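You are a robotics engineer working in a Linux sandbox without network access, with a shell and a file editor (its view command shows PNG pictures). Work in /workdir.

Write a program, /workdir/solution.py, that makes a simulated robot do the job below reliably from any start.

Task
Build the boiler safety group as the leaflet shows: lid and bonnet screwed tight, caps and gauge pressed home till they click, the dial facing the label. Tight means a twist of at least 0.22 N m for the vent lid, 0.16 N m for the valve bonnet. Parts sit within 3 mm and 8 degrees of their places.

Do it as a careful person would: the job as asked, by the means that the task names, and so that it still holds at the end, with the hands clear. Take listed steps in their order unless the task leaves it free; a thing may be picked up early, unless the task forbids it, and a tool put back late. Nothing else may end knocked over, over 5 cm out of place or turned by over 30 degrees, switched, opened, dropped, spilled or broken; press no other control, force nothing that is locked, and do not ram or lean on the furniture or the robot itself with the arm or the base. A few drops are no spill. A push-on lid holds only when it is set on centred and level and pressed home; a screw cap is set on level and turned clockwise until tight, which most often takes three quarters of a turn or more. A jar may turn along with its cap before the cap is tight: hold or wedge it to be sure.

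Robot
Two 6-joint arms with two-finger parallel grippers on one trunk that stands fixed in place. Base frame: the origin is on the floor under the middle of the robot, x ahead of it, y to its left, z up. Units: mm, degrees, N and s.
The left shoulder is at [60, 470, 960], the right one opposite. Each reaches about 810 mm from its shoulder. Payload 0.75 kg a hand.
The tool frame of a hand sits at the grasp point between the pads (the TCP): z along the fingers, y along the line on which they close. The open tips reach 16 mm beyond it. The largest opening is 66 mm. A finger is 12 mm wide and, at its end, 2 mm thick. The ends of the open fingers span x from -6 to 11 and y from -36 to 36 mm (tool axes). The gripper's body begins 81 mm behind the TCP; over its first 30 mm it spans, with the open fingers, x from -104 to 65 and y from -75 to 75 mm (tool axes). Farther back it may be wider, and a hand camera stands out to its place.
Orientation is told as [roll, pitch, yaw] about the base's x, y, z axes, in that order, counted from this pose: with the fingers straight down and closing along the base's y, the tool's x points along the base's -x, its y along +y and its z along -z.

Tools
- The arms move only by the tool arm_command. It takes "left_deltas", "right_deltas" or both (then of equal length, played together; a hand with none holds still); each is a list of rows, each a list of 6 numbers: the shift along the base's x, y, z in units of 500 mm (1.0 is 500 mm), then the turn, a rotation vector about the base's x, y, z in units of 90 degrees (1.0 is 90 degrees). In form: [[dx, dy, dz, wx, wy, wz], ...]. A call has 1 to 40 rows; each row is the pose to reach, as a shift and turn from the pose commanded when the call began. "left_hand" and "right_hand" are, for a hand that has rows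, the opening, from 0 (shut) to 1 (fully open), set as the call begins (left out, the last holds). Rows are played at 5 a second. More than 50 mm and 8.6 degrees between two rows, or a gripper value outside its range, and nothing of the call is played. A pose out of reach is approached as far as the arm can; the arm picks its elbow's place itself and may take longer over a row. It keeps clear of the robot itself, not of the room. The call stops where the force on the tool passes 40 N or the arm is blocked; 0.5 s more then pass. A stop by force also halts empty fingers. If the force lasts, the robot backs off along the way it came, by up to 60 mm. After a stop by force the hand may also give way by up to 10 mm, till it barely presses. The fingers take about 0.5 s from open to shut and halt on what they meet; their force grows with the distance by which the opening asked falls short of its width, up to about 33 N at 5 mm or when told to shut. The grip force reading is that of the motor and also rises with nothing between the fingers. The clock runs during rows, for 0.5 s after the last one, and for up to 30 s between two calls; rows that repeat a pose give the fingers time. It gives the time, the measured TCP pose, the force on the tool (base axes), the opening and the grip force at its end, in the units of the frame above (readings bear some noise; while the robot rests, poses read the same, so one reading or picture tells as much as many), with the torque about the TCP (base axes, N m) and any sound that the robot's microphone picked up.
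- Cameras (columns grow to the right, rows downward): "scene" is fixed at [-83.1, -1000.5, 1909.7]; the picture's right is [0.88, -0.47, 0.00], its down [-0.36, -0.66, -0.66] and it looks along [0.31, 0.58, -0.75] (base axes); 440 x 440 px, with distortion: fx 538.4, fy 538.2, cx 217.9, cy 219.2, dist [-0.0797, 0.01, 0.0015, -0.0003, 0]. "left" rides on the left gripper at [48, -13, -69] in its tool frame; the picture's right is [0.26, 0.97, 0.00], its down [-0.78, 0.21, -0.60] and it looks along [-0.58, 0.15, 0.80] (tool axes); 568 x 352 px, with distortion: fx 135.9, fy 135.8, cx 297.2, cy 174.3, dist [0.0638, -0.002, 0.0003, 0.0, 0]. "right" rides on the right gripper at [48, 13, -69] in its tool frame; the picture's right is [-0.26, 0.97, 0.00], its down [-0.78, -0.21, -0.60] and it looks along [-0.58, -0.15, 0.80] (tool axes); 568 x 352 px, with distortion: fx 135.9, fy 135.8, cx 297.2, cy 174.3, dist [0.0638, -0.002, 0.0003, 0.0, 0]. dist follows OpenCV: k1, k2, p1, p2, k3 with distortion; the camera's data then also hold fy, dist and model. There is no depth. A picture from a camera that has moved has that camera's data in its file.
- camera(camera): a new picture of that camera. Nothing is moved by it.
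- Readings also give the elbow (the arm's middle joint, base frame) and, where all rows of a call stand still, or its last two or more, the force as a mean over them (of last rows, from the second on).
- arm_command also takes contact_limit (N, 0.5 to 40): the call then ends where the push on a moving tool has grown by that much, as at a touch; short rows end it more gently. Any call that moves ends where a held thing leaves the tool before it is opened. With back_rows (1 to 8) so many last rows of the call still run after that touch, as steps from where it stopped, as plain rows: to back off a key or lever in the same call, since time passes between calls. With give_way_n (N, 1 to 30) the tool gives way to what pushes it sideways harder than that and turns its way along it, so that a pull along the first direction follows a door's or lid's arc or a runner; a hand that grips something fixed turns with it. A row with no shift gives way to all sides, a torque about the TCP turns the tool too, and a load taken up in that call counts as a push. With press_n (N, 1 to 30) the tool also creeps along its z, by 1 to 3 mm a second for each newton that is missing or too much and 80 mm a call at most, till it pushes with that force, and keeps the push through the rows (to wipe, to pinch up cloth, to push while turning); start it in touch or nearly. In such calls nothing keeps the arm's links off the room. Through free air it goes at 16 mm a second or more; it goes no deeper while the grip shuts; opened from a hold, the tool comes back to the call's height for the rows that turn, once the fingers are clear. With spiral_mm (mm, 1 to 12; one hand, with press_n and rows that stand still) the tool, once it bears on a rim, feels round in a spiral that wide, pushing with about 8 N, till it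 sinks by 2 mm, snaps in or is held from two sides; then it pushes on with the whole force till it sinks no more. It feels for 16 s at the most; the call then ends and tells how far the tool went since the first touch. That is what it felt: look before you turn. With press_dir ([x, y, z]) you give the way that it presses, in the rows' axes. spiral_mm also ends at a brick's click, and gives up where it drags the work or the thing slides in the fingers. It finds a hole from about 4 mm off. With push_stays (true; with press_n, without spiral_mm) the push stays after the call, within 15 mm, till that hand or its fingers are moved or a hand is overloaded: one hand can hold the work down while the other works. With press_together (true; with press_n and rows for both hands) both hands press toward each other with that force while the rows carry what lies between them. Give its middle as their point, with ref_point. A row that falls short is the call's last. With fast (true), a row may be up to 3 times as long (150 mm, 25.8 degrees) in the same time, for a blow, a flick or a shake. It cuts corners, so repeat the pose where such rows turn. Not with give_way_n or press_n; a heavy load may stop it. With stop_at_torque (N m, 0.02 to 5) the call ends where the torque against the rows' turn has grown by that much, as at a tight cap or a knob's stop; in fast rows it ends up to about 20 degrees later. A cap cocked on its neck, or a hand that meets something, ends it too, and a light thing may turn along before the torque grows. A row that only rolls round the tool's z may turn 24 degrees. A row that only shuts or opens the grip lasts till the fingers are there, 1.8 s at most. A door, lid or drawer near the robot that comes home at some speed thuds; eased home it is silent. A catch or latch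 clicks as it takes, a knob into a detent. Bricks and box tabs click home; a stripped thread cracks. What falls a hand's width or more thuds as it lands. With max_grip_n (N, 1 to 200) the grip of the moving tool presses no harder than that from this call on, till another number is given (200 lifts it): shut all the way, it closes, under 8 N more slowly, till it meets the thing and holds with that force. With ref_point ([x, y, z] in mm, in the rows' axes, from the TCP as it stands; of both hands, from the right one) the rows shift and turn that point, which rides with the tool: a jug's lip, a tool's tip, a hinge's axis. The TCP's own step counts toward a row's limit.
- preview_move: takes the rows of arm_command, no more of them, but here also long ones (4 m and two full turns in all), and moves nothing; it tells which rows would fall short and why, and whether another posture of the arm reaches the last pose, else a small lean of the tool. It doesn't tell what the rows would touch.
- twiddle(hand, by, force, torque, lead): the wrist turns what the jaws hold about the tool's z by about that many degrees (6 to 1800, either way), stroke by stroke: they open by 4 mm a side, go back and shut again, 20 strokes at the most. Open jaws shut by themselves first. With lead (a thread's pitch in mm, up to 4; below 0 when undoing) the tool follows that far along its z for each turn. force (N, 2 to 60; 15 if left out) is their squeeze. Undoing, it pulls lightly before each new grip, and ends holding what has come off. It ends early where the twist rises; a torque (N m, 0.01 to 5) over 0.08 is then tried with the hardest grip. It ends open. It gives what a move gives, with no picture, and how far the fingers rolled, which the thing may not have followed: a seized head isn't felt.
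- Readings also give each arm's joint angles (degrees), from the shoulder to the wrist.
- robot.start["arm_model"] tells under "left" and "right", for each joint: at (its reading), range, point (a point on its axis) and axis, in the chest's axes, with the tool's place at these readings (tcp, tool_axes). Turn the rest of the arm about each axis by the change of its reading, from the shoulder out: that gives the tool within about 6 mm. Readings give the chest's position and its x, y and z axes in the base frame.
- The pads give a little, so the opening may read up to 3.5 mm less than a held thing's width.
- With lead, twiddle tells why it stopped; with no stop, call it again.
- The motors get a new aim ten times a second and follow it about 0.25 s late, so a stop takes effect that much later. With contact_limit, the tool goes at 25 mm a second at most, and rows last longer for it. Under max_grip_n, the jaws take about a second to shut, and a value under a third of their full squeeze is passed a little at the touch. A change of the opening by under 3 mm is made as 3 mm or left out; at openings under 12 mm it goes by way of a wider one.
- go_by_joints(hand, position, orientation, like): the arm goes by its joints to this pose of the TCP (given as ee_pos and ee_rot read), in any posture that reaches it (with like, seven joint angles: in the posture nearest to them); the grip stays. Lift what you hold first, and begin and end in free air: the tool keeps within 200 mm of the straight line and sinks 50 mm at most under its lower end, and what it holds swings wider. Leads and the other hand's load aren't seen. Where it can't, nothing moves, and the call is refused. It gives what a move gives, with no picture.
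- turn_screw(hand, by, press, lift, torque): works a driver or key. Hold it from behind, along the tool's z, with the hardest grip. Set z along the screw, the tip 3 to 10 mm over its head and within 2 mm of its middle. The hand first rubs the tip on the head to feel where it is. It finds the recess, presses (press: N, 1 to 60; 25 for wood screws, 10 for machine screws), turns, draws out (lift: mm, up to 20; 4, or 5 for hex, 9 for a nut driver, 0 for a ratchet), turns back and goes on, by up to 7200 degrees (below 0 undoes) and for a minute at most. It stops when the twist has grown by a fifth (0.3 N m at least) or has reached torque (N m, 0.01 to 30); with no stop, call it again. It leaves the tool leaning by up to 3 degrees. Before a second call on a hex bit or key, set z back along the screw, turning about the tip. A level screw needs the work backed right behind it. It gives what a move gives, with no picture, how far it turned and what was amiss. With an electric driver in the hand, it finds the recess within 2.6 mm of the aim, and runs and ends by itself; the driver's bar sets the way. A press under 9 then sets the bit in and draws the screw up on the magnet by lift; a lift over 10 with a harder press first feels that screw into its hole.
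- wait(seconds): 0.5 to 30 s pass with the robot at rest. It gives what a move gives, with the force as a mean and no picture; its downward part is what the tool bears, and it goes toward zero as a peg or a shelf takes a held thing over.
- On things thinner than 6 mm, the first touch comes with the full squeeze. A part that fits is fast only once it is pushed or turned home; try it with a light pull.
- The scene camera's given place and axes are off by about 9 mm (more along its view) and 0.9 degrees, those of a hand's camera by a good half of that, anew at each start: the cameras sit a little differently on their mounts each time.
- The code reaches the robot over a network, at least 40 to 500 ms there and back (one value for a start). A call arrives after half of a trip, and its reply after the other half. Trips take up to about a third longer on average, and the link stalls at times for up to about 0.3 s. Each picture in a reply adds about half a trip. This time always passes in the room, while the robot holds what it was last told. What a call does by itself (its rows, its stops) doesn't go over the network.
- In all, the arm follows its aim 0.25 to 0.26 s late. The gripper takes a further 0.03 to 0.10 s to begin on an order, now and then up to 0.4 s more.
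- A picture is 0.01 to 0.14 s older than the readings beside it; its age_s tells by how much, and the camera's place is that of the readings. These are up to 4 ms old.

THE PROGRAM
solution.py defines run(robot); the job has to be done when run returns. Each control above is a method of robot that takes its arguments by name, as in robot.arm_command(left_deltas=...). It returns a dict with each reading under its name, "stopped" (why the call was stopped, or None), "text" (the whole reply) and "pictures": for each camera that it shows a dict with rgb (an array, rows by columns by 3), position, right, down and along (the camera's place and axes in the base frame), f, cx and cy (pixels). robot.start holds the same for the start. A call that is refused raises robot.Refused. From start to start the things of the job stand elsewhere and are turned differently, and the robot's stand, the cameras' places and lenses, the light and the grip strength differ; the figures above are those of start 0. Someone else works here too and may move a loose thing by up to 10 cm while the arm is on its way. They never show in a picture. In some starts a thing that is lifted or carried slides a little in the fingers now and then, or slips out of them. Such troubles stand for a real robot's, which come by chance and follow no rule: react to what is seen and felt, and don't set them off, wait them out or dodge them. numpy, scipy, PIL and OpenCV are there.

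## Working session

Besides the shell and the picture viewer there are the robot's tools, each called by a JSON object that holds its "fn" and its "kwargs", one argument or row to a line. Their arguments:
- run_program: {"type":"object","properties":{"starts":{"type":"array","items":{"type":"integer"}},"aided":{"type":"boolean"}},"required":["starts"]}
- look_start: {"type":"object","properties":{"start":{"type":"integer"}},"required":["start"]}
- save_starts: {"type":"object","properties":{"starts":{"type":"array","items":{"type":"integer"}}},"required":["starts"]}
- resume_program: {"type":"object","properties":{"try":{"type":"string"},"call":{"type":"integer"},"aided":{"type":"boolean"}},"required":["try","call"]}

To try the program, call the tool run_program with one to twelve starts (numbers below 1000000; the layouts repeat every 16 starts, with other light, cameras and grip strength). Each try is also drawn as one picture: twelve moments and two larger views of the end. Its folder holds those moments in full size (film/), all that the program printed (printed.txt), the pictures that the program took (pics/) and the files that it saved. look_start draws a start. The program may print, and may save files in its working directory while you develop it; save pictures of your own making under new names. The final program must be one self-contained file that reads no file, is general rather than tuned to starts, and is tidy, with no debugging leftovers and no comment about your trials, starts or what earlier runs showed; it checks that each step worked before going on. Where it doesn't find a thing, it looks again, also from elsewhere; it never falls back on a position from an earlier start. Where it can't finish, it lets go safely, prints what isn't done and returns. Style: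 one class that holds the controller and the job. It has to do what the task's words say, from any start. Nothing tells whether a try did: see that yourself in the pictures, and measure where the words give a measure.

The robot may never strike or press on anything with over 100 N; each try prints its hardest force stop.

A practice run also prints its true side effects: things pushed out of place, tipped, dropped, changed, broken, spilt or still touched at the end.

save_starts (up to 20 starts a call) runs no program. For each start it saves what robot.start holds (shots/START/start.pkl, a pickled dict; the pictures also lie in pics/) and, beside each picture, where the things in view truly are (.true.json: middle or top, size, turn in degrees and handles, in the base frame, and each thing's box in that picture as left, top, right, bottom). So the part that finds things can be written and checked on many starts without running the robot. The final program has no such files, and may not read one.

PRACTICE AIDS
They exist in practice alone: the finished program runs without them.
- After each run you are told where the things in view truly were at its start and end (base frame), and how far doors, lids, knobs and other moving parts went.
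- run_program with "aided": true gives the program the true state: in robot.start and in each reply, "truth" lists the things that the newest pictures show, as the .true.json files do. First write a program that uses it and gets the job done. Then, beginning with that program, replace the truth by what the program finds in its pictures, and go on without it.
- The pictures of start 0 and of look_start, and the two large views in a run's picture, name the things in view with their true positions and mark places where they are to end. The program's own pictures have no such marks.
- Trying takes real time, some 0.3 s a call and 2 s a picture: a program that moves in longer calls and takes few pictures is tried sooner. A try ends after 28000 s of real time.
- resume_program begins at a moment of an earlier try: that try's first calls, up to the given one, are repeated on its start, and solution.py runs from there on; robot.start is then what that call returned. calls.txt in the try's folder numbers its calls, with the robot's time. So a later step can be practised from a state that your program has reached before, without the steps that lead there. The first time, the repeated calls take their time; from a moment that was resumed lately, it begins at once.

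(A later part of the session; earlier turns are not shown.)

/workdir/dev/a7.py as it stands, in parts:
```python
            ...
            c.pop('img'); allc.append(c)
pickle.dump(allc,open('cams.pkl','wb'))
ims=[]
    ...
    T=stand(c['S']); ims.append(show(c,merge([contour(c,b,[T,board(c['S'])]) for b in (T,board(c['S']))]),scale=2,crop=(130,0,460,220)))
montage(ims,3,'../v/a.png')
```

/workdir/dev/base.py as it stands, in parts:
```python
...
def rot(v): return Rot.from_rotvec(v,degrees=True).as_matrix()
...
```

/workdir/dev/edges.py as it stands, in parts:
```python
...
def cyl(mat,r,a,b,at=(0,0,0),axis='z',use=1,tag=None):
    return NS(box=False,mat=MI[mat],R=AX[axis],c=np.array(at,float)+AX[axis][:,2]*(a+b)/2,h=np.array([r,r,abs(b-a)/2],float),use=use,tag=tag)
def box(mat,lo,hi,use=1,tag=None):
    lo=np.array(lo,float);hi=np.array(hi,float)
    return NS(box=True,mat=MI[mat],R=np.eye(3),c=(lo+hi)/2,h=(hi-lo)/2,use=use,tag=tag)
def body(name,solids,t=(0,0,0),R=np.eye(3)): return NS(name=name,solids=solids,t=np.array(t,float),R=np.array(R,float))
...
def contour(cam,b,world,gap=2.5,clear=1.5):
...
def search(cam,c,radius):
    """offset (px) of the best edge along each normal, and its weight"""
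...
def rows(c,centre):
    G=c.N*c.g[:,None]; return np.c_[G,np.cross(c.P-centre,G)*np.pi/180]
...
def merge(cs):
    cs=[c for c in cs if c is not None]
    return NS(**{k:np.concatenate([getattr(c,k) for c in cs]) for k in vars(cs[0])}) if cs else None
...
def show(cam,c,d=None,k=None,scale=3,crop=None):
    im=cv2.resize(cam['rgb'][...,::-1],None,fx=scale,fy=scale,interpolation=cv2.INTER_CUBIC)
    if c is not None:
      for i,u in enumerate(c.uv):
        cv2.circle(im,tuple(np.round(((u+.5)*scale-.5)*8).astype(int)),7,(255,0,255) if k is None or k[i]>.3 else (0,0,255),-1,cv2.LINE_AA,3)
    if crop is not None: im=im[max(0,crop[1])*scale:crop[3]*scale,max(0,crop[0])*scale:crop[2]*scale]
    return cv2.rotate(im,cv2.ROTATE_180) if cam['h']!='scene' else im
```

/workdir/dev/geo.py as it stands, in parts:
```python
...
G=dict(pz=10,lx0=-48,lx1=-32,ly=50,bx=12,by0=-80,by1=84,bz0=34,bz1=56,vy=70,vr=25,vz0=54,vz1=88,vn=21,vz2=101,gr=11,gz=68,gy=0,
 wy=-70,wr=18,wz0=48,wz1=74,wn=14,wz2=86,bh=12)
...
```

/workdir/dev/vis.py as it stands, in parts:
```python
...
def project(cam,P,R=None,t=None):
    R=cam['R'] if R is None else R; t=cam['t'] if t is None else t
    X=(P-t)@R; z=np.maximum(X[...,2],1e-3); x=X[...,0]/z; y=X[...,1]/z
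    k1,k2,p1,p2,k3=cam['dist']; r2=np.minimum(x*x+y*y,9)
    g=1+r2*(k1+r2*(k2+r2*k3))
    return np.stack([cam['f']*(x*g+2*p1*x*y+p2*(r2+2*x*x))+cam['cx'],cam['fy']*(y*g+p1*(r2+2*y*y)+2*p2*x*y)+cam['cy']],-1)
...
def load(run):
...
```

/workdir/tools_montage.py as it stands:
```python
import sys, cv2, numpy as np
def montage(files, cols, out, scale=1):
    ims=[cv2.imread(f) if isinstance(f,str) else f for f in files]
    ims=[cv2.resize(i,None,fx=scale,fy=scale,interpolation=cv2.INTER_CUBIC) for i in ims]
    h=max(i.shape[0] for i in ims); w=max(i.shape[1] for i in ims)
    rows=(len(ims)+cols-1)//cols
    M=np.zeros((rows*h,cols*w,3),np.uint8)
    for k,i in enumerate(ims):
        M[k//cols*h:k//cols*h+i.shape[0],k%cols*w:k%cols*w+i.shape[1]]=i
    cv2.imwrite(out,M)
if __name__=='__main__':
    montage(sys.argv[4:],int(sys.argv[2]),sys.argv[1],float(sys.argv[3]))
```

View /workdir/v/a.png

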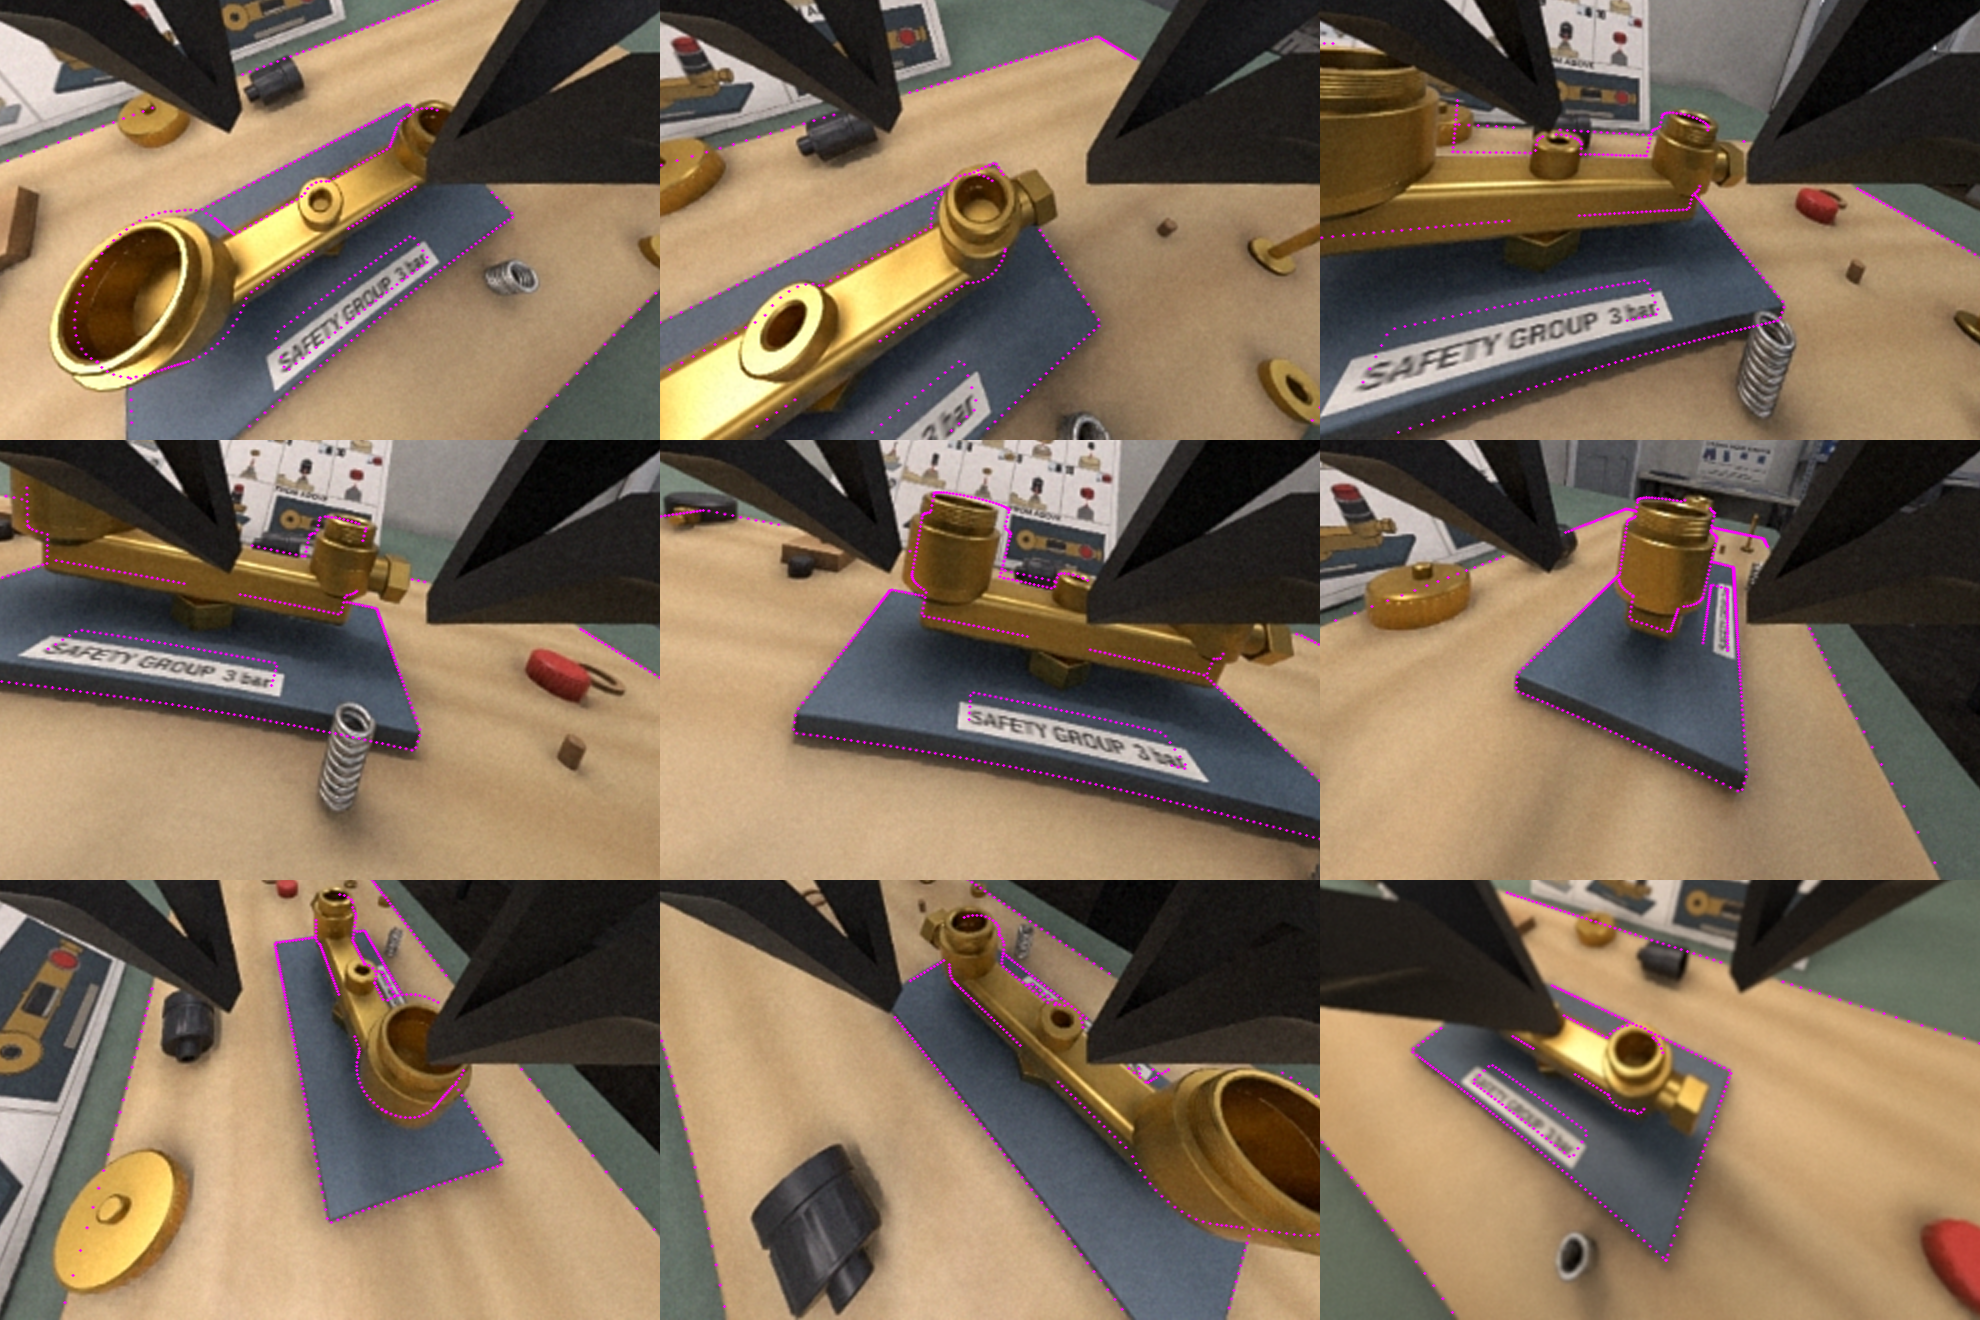

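```bash
cd /workdir/dev; python3 - <<'E'
s=open('geo.py').read()
a=s.index('G=dict'); b=s.index('UV2=')
s=s[:a]+'''G=dict(pz=10,px=55,py=120,lx0=-52,lx1=-37,ly=55,bx=12,by0=-82,by1=88,bz0=28,bz1=52,vy=76,vr=25,vz0=52,vz1=88,vn=21,vz2=101,gr=11,gz=68,gy=0,
 wy=-74,wr=18,wz0=48,wz1=74,wn=14,wz2=86,bh=12,cx=0,b0=-120,b1=180,bw=370,sz=0)
import os
if os.path.exists('G.pkl'): G.update(pickle.load(open('G.pkl','rb')))
def stand(S,G=G):
    g=NS(**G)
    return body('stand',[box('plate',(-g.px,-g.py,g.pz-.4),(g.px,g.py,g.pz)),box('side',(-g.px,-g.py,g.sz),(g.px,g.py,g.pz-.4),use=0),box('white',(g.lx0,-g.ly,g.pz-.2),(g.lx1,g.ly,g.pz+.2)),
      box('brass',(g.cx-g.bx,g.by0,g.bz0),(g.cx+g.bx,g.by1,g.bz1)),cyl('brass',17,g.pz,g.bz0,use=0),
      cyl('brass',g.vr,g.vz0,g.vz1,(g.cx,g.vy,0)),cyl('brass',g.vn,g.vz1,g.vz2,(g.cx,g.vy,0)),cyl('brass',g.gr,g.bz1,g.gz,(g.cx,g.gy,0)),
      cyl('brass',g.wr,g.wz0,g.wz1,(g.cx,g.wy,0)),cyl('brass',g.wn,g.wz1,g.wz2,(g.cx,g.wy,0)),cyl('brass',15,-116,-80,(0,0,60),'y',use=0)],(S[0],S[1],732))
def board(S,G=G):
    g=NS(**G)
    return body('board',[box('wood',(g.b0,-g.bw,-g.bh),(g.b1,g.bw,0)),box('bench',(-400,-900,-40),(600,900,-g.bh),use=0)],(S[0],S[1],732))
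'''+s[b:]
open('geo.py','w').write(s)
s=open('edges.py').read()
s=s.replace("'dial':","'side':((35,44,52),.3,.06),'dial':")
open('edges.py','w').write(s)
E
cat > a8.py <<'E'
from geo import *
cams=pickle.load(open('cams.pkl','rb'))
keys=[k for k in G if k not in('py',)]
for r in (6,5,4,3,2,2,2,2):
    H=np.eye(len(keys))*.05; b=np.zeros(len(keys)); store=[]
    D={}
    for f in (stand,board):
        b0=f((0,0)); D[f]=[]
        for k in keys:
            b1=f((0,0),dict(G,**{k:G[k]+1})); D[f].append([(s1.c-s0.c,s1.h-s0.h) for s0,s1 in zip(b0.solids,b1.solids)])
        D[f]=np.array(D[f])
    for c in cams:
        W={f:f(c['S']) for f in (stand,board)}; Js=[];ds=[];ws=[]
        for f,bd in W.items():
            k=contour(c,bd,list(W.values()))
            if k is None: continue
            d,w=search(c,k,r); dP=D[f][:,k.k,0]+D[f][:,k.k,1]*k.L
            Js.append(np.c_[-rows(k,c['t']),np.einsum('pnc,nc->np',dP,k.N*k.g[:,None])]); ds.append(d); ws.append(w)
        c.pop('img',0)
        J,d,w=map(np.concatenate,(Js,ds,ws)); w=w/(1+(d/max(.7,r*.5))**2)**2
        A=J.T@(J*w[:,None]); g=J.T@(w*d); A[:6,:6]+=np.eye(6)*.02; Ai=np.linalg.inv(A[:6,:6])
        H+=A[6:,6:]-A[6:,:6]@Ai@A[:6,6:]; b+=g[6:]-A[6:,:6]@Ai@g[:6]; store.append((Ai,A[:6,6:],g[:6],np.sum(w*d*d),w.sum()))
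    x=np.linalg.solve(H,b)
    for k,v in zip(keys,x): G[k]+=v
    for c,(Ai,B,g,_,_) in zip(cams,store):
        y=Ai@(g-B@x); c['t']=c['t']+y[:3]; c['R']=rot(y[3:])@c['R']
    print(r,np.sqrt(sum(s[3] for s in store)/sum(s[4] for s in store)),sum(s[4] for s in store))
sd=np.sqrt(np.diag(np.linalg.inv(H)))*.4
print({k:(round(G[k],2),round(s,2)) for k,s in zip(keys,sd)}.__repr__().replace('np.float64',''))
pickle.dump({k:float(v) for k,v in G.items()},open('G.pkl','wb')); pickle.dump(cams,open('cams.pkl','wb'))
ims=[]
for c in [c for c in cams if '005' in c['run']][2:8]:
    T=stand(c['S']); ims.append(show(c,merge([contour(c,b,[T,board(c['S'])]) for b in (T,board(c['S']))]),scale=3,crop=(150,20,460,210)))
montage(ims,2,'../v/a.png')
E
time python3 a8.py
```

```text
6 0.724076620775589 30380.862649318704
5 0.43821935504667936 32874.44245160787
4 0.34486787365139576 32800.264847802
3 0.2775658501313807 32260.490865199055
2 0.21499990041070954 31065.93995385895
2 0.20976229161343124 31215.21117629887
2 0.2072578010290091 31297.66096612881
2 0.20592079006008143 31328.50687135778
{'pz': ((11.87), (0.05)), 'px': ((54.87), (0.01)), 'lx0': ((-51.46), (0.02)), 'lx1': ((-38.08), (0.01)), 'ly': ((55.42), (0.03)), 'bx': ((14.92), (0.02)), 'by0': ((-83.56), (0.06)), 'by1': ((82.74), (0.07)), 'bz0': ((31.07), (0.06)), 'bz1': ((54.02), (0.07)), 'vy': ((75.1), (0.03)), 'vr': ((24.72), (0.01)), 'vz0': ((54.24), (0.07)), 'vz1': ((88.05), (0.08)), 'vn': ((17.56), (0.04)), 'vz2': ((100.62), (0.06)), 'gr': ((11.98), (0.05)), 'gz': ((66.41), (0.11)), 'gy': ((-0.01), (0.06)), 'wy': ((-75.2), (0.03)), 'wr': ((18.71), (0.02)), 'wz0': ((49.91), (0.11)), 'wz1': ((77.86), (0.08)), 'wn': ((10.54), (0.05)), 'wz2': ((89.03), (0.07)), 'bh': ((12.63), (0.17)), 'cx': ((0.06), (0.02)), 'b0': ((-119.62),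 (0.03)), 'b1': ((179.93), (0.08)), 'bw': ((370.68), (0.09)), 'sz': ((0.0), (1.79))}
real	0m11.252s
user	0m11.045s
sys	0m0.348s
```

View /workdir/v/a.png

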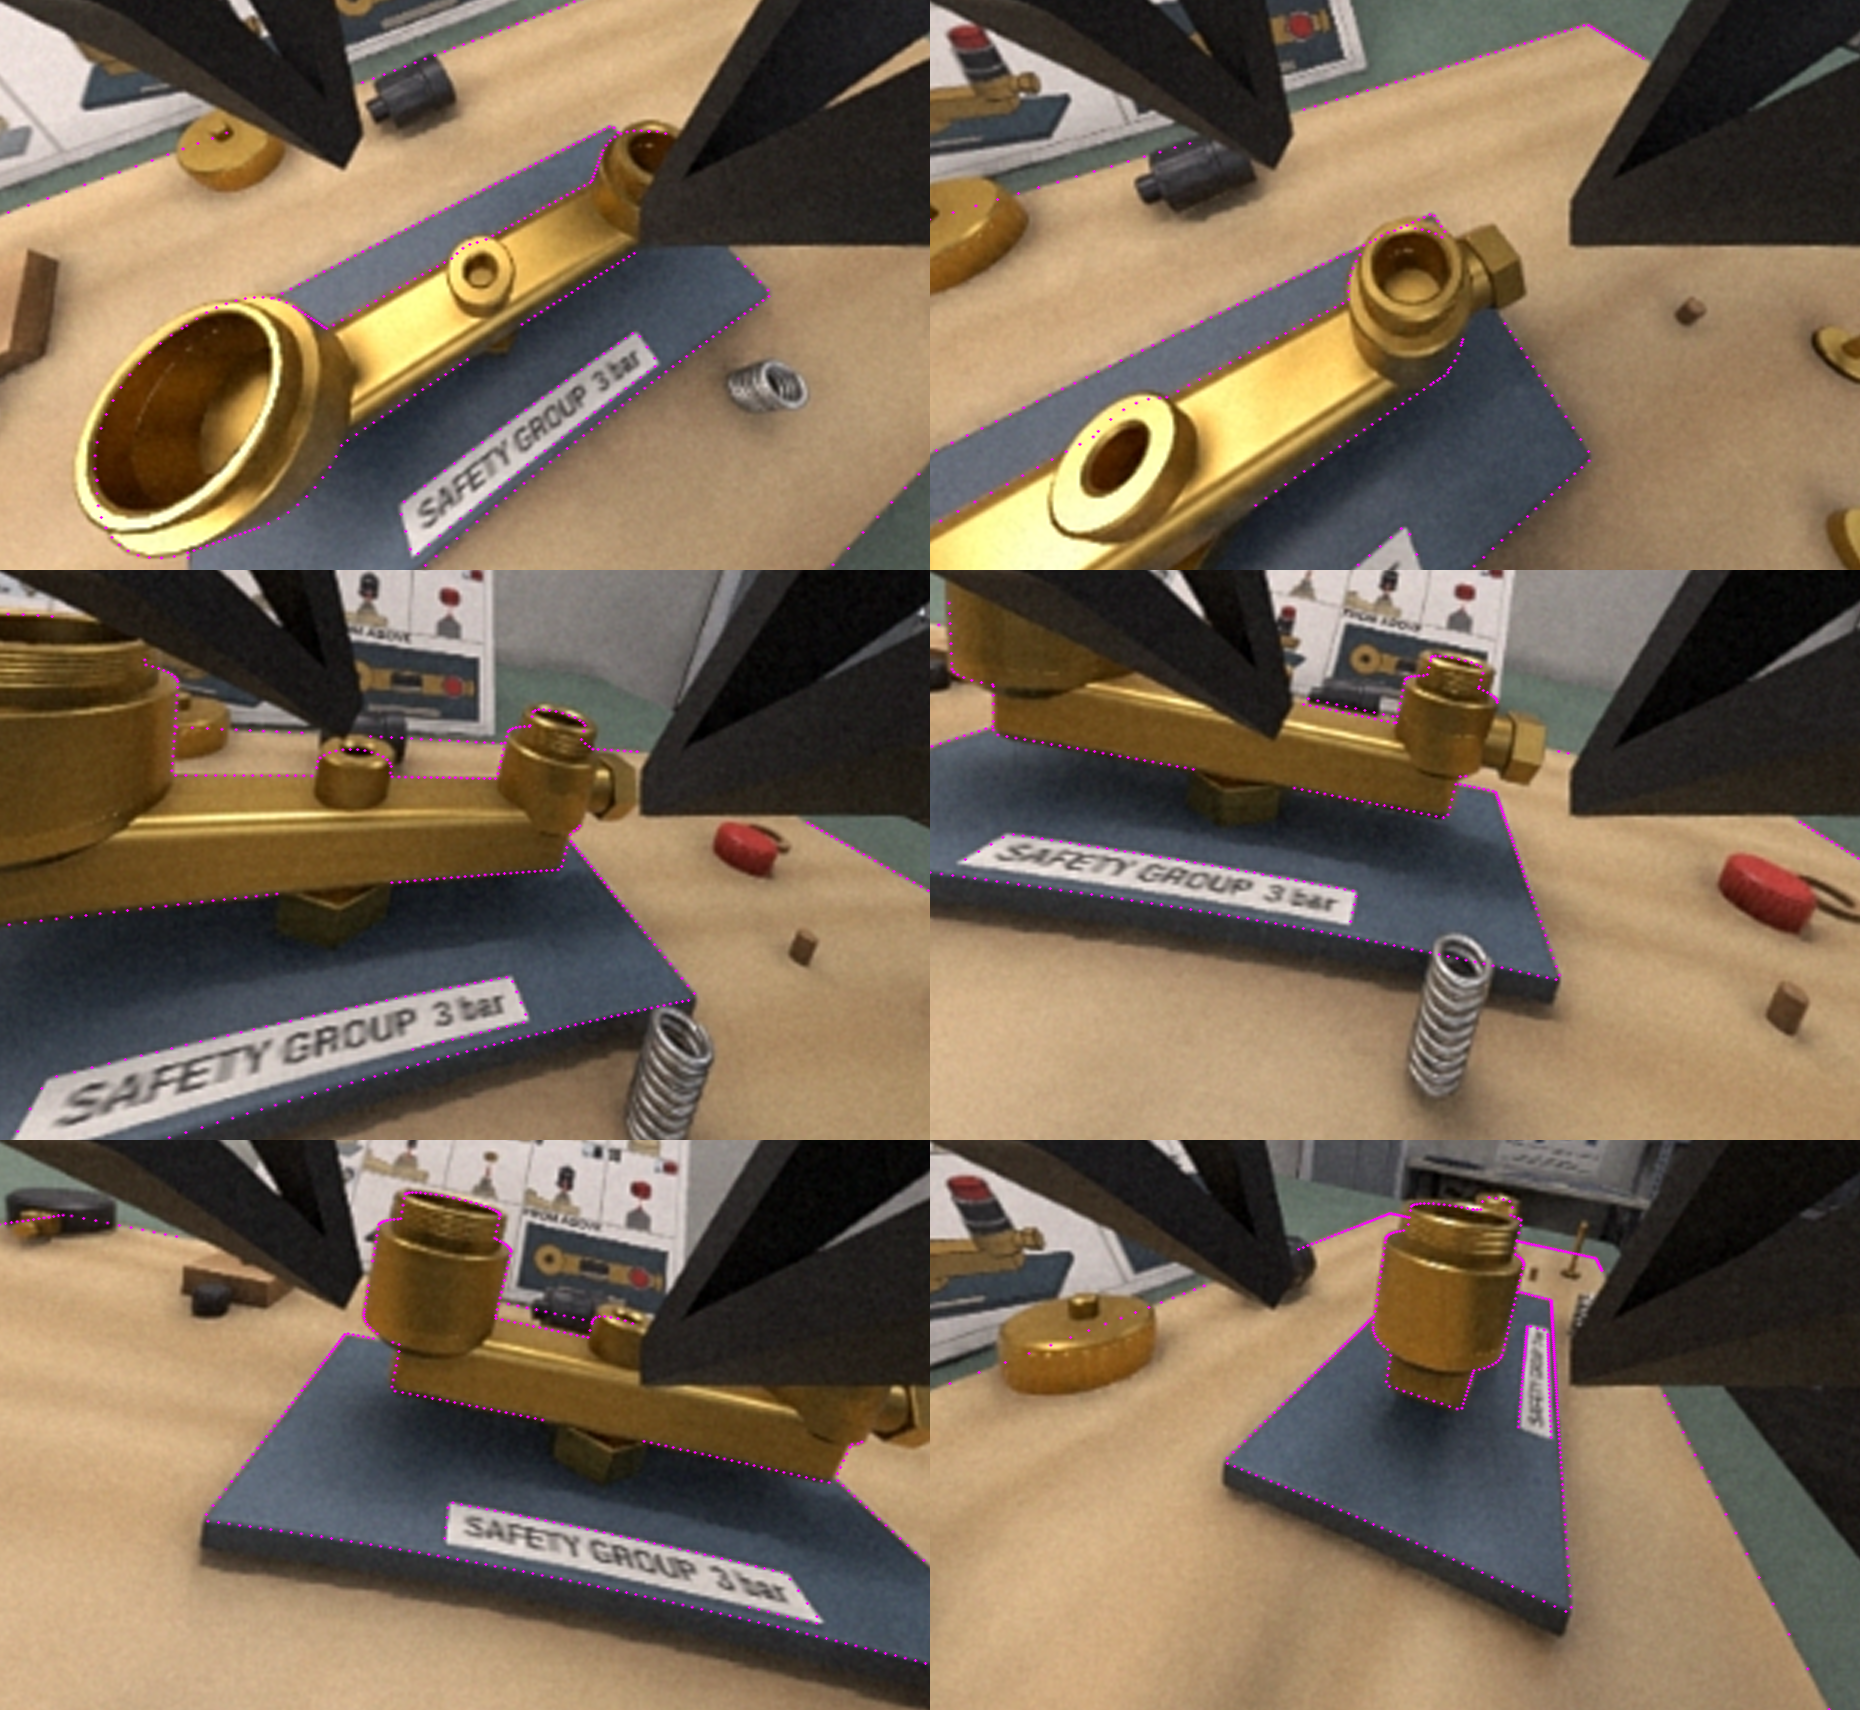

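```bash
cd /workdir/dev; cat > a9.py <<'E'
from geo import *
cams=pickle.load(open('cams.pkl','rb'))
# best close views of each thing, re-projected to an undistorted camera
def view(c,P,half,n=300):
    z=P-c['t']; D=np.linalg.norm(z); z/=D; x=np.cross(z,[0,0,1.]); x/=np.linalg.norm(x); y=np.cross(z,x)
    g=np.linspace(-half,half,n); Q=P+g[None,:,None]*x+g[:,None,None]*y; U=project(c,Q).astype(np.float32)
    return cv2.remap(c['rgb'],U[...,0],U[...,1],cv2.INTER_CUBIC)[...,::-1].copy()
if __name__=='__main__':
  ims=[]
  for name,half in [('float',36),('fibre washer',40),('vent lid',36),('vent cap',18),('valve spindle',36),('spring',24),('spring collar',18),('valve bonnet',40),('valve cap',24),('pressure gauge',48)]:
    L=[]
    for c in cams:
        P=np.array(c['truth'][name]['centre']); X=(P-c['t'])@c['R']; u=project(c,P)
        if X[2]>10 and 25<u[0]<540 and 22<u[1]<330 and not c['hide'][int(u[1])-10:int(u[1])+15,int(u[0])-10:int(u[0])+10].any(): L.append((np.linalg.norm(project(c,P+c['R'][:,1])-u),c))
    L.sort(key=lambda l:-l[0])
    ims+=[view(c,np.array(c['truth'][name]['centre']),half,230) for _,c in L[:4]]
  montage(ims,8,'../v/a.png')
E
time python3 a9.py
```

```text
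real	0m1.001s
user	0m0.993s
sys	0m0.203s
```

View /workdir/v/a.png

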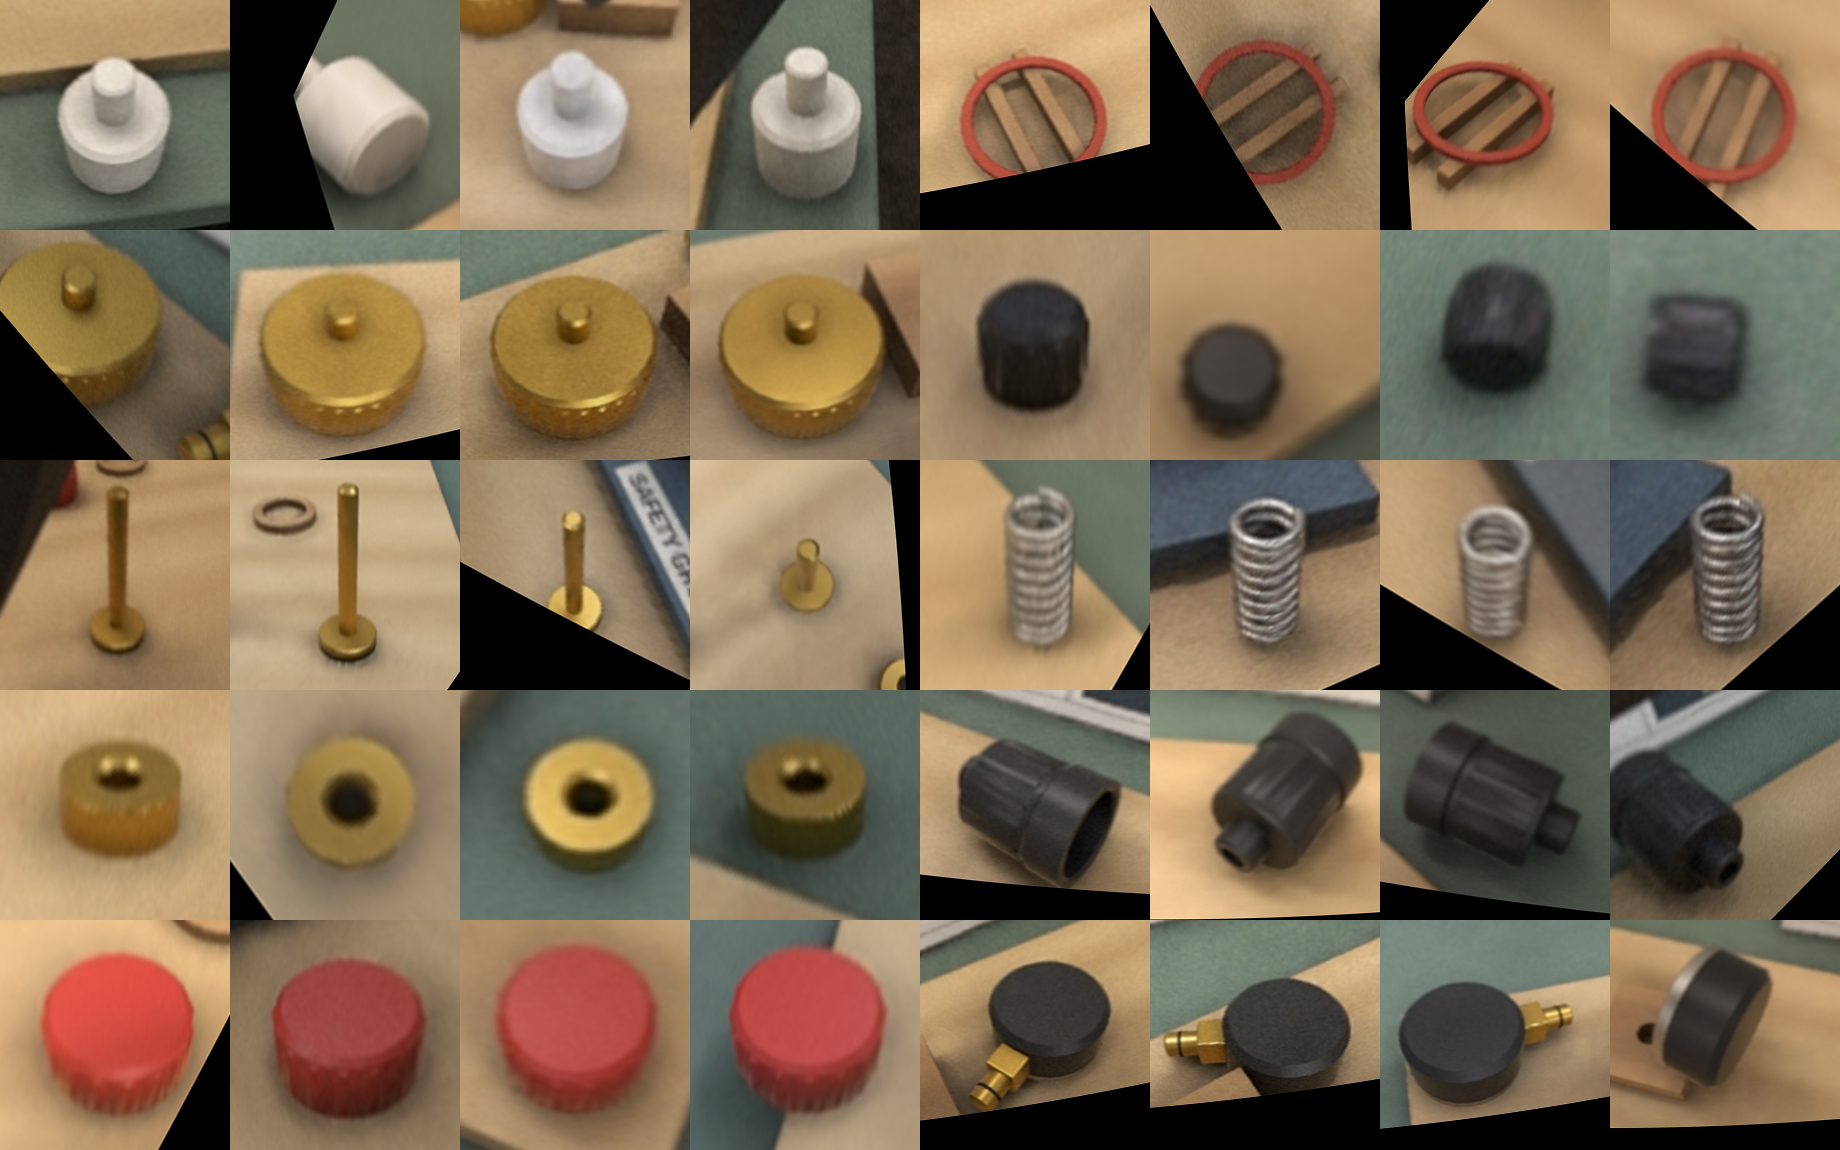

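```bash
cd /workdir; ls; ls dev; wc -l dev/*.py; ls runs
```

```text
dev
pics
runs
shots
solution.py
start0
tools_montage.py
v
G.pkl
a1.py
a2.py
a3.py
a4.py
a5.py
a6.py
a7.py
a8.py
a9.py
base.py
cams.pkl
e1.py
e2.py
edges.py
fing.pkl
fing.py
geo.py
kin.py
mounts.pkl
vis.py
   16 dev/a1.py
   10 dev/a2.py
   10 dev/a3.py
   18 dev/a4.py
   53 dev/a5.py
   26 dev/a6.py
   30 dev/a7.py
   34 dev/a8.py
   17 dev/a9.py
   38 dev/base.py
   23 dev/e1.py
   39 dev/e2.py
  125 dev/edges.py
   40 dev/fing.py
   22 dev/geo.py
   25 dev/kin.py
   53 dev/vis.py
  579 total
002_start1
003_start3
005_start3
006_start10
006_start12
006_start14
006_start15
006_start2
006_start8
```

```bash
cd /workdir/dev; cat base.py kin.py vis.py
```

```text
import numpy as np, time, pickle, os
from scipy.spatial.transform import Rotation as Rot
R0=np.diag([-1.,1,-1])
def rmat(e): return Rot.from_euler('xyz',e,degrees=True).as_matrix()@R0
def rot(v): return Rot.from_rotvec(v,degrees=True).as_matrix()
def rvec(R): return Rot.from_matrix(R).as_rotvec(degrees=True)
SH={'left':np.array([60,470,960.]),'right':np.array([60,-470,960.])}
def aim(az,tilt,roll=0): return rot([0,0,az])@rot([0,-tilt,0])@R0@rot([0,0,roll])
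def radial(h,p): return np.degrees(np.arctan2(p[1]-SH[h][1],p[0]-SH[h][0]))
class Dev:
    def __init__(s,robot):
        s.robot=robot; s.r=robot.start; s.log=[]
        s.cmd={h:s.pose(h) for h in SH}
        s.truth={t['name']:t for t in robot.start.get('truth',[])}
    def pose(s,h): return np.array(s.r[h+'_ee_pos']),rmat(s.r[h+'_ee_rot'])
    def call(s,name,**k):
        r=getattr(s.robot,name)(**k)
        if 'clock' in r: s.r=r
        for t in r.get('truth',[]): s.truth[t['name']]=t
        s.log.append((name,k,dict(s.cmd),r))
        return r
    def step(s,h,d,w=(0,0,0),speed=30,hold=0,**k):
        d=np.array(d,float); w=np.array(w,float)
        n=int(max(1,np.ceil(np.linalg.norm(d)/speed),np.ceil(np.linalg.norm(w)/6)))
        rows=[list(d*(i+1)/n/500)+list(w*(i+1)/n/90) for i in range(n)]
        rows+=[rows[-1]]*hold
        p,R=s.cmd[h]; s.cmd[h]=(p+d,rot(w)@R)
        r=s.call('arm_command',**{h+'_deltas':rows},**k)
        if r['stopped'] or 'out of reach' in r['text']: print('!!',r['stopped'],[l for l in r['text'].split('\n') if 'reach' in l])
        return r
    def move(s,h,p,R=None,**k):
        p0,Ra=s.pose(h)
        return s.step(h,np.array(p)-p0,rvec(R@Ra.T) if R is not None else (0,0,0),**k)
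    def pic(s,c): return s.call('camera',camera=c)['pictures'][c]
    def save(s): pickle.dump((s.robot.start,s.log),open('log.pkl','wb'))
    def show(s,h,tag=''):
        r=s.r
        print(tag,r['clock'],'p',r[h+'_ee_pos'],'rot',r[h+'_ee_rot'],'F',r[h+'_force'],'T',r[h+'_wrist_torque'],'w',r[h+'_gripper_width'],r[h+'_finger_force'],'q',r[h+'_joint angles'],r['stopped'])
import numpy as np
from scipy.spatial.transform import Rotation as Rot
from base import *
UP=np.hypot(300,60); OFF=np.arctan2(60,300); FORE=300.; TOOL=199.7
def rz(a): c,s=np.cos(a),np.sin(a); return np.array([[c,-s,0],[s,c,0],[0,0,1]])
def ry(a): c,s=np.cos(a),np.sin(a); return np.array([[c,0,s],[0,1,0],[-s,0,c]])
SG={'left':np.array([-1,1,1,-1,1,-1.]),'right':np.ones(6)}
def fk(h,q,tool=TOOL):
    a=np.radians(q)*SG[h]
    A=rz(a[0]); e=SH[h]+A@ry(a[1]+OFF)@[0,0,UP]; B=A@ry(a[1]+a[2]); w=e+B@[0,0,FORE]
    R=B@rz(a[3])@ry(a[4])@rz(a[5])
    return w+R[:,2]*tool,R
def ik(h,p,R,near):
    w=p-R[:,2]*TOOL-SH[h]; a0=np.arctan2(w[1],w[0]); r=np.hypot(w[0],w[1]); D=np.linalg.norm(w)
    c=(D*D-UP*UP-FORE*FORE)/(2*UP*FORE); b=np.arccos(np.clip(c,-1,1))
    up=np.arctan2(r,w[2])-np.arctan2(FORE*np.sin(b),UP+FORE*np.cos(b))
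    a1=up-OFF; a2=b+OFF
    M=(rz(a0)@ry(a1+a2)).T@R
    a4=np.arccos(np.clip(M[2,2],-1,1)); a3=np.arctan2(M[1,2],M[0,2]); a5=np.arctan2(M[2,1],-M[2,0])
    best=None
    for s in ([a0,a1,a2,a3,a4,a5],[a0,a1,a2,a3+np.pi,-a4,a5+np.pi]):
        q=np.degrees(s)*SG[h]; q=near+(q-near+180)%360-180
        if best is None or abs(q-near).sum()<abs(best-near).sum(): best=q
    return best
def qof(r,h): return np.array(r[h+'_joint angles'])[[0,1,3,4,5,6]]
import numpy as np, cv2, pickle, glob
from kin import *
np.set_printoptions(precision=2,suppress=True,linewidth=200)
def project(cam,P,R=None,t=None):
    R=cam['R'] if R is None else R; t=cam['t'] if t is None else t
    X=(P-t)@R; z=np.maximum(X[...,2],1e-3); x=X[...,0]/z; y=X[...,1]/z
    k1,k2,p1,p2,k3=cam['dist']; r2=np.minimum(x*x+y*y,9)
    g=1+r2*(k1+r2*(k2+r2*k3))
    return np.stack([cam['f']*(x*g+2*p1*x*y+p2*(r2+2*x*x))+cam['cx'],cam['fy']*(y*g+p1*(r2+2*y*y)+2*p2*x*y)+cam['cy']],-1)
def rays(cam,uv):
    K=np.array([[cam['f'],0,cam['cx']],[0,cam['fy'],cam['cy']],[0,0,1]])
    n=cv2.undistortPointsIter(np.array(uv,float).reshape(-1,1,2),K,np.array(cam['dist'],float),None,None,(3,50,1e-8)).reshape(-1,2)
    return np.c_[n,np.ones(len(n))]@cam['R'].T
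def load(run):
    st,log=pickle.load(open(run+'/log.pkl','rb')); out=[]; last=st
    truth={t['name']:t for t in st.get('truth',[])}
    for n,k,cmd,r in log:
        if 'clock' in r: last=r
        for t in r.get('truth',[]): truth[t['name']]=t
        if n=='camera':
            h=k['camera']; c=dict(r['pictures'][h]); c['h']=h
            R=np.c_[c['right'],c['down'],c['along']]; u,_,v=np.linalg.svd(R); c['R0']=c['R']=u@v; c['t0']=c['t']=np.array(c['position'],float)
            if h!='scene':
                c['q']=qof(last,h); c['w']=last[h+'_gripper_width']; c['tp']=np.array(last[h+'_ee_pos']); c['tR']=rmat(last[h+'_ee_rot']); c['F']=np.r_[last[h+'_force'],last[h+'_wrist_torque']]
            c['truth']=dict(truth); c['run']=run
            out.append(c)
    return out
def seg(a,b,step=6):
    a=np.array(a,float);b=np.array(b,float);n=max(3,int(np.linalg.norm(b-a)/step)); s=(np.arange(n)+.5)/n
    return a+np.outer(s,b-a),np.tile((b-a)/np.linalg.norm(b-a),(n,1))
def rect(cx,cy,hx,hy,z,step=6):
    c=[(cx-hx,cy-hy,z),(cx+hx,cy-hy,z),(cx+hx,cy+hy,z),(cx-hx,cy+hy,z)]
    return [seg(c[i],c[(i+1)%4],step) for i in range(4)]
def draw(cam,pts,scale=3,col=(255,0,255),img=None):
    im=cv2.resize(cam['rgb'][...,::-1],None,fx=scale,fy=scale,interpolation=cv2.INTER_CUBIC) if img is None else img
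    X=(pts-cam['t'])@cam['R']; ok=(X[:,2]>5)&(np.hypot(X[:,0],X[:,1])<2.6*X[:,2])
    for u in project(cam,pts[ok]):
        cv2.circle(im,tuple(np.round(((u+.5)*scale-.5)*8).astype(int)),6,col,-1,cv2.LINE_AA,3)
    return im
def grid(im,x0,y0,x1,y1,scale,step=20,gamma=1):
    c=im[y0:y1,x0:x1,::-1]; c=(255*(c/255.)**gamma).astype(np.uint8)
    c=cv2.resize(c,None,fx=scale,fy=scale,interpolation=cv2.INTER_CUBIC)
    for x in range(-(-x0//step)*step,x1,step):
        X=int((x-x0+.5)*scale); cv2.putText(c,str(x),(X-12,10),0,.35,(0,255,255),1)
        for y in range(-(-y0//step)*step,y1,step):
            Y=int((y-y0+.5)*scale); cv2.circle(c,(X,Y),1,(0,255,255),-1); cv2.putText(c,str(y),(0,Y+4),0,.35,(0,255,255),1)
    return c
import sys; sys.path.append('..')
from tools_montage import montage
def mount(h):
    s=1 if h=='left' else -1
    R=np.array([[0.256*s,0.9667,0],[-0.7756,0.2055*s,-0.5968],[-0.577,0.1528*s,0.8023]]).T
    u,_,v=np.linalg.svd(R); return u@v,np.array([48,-12.6*s,-69.2])
```

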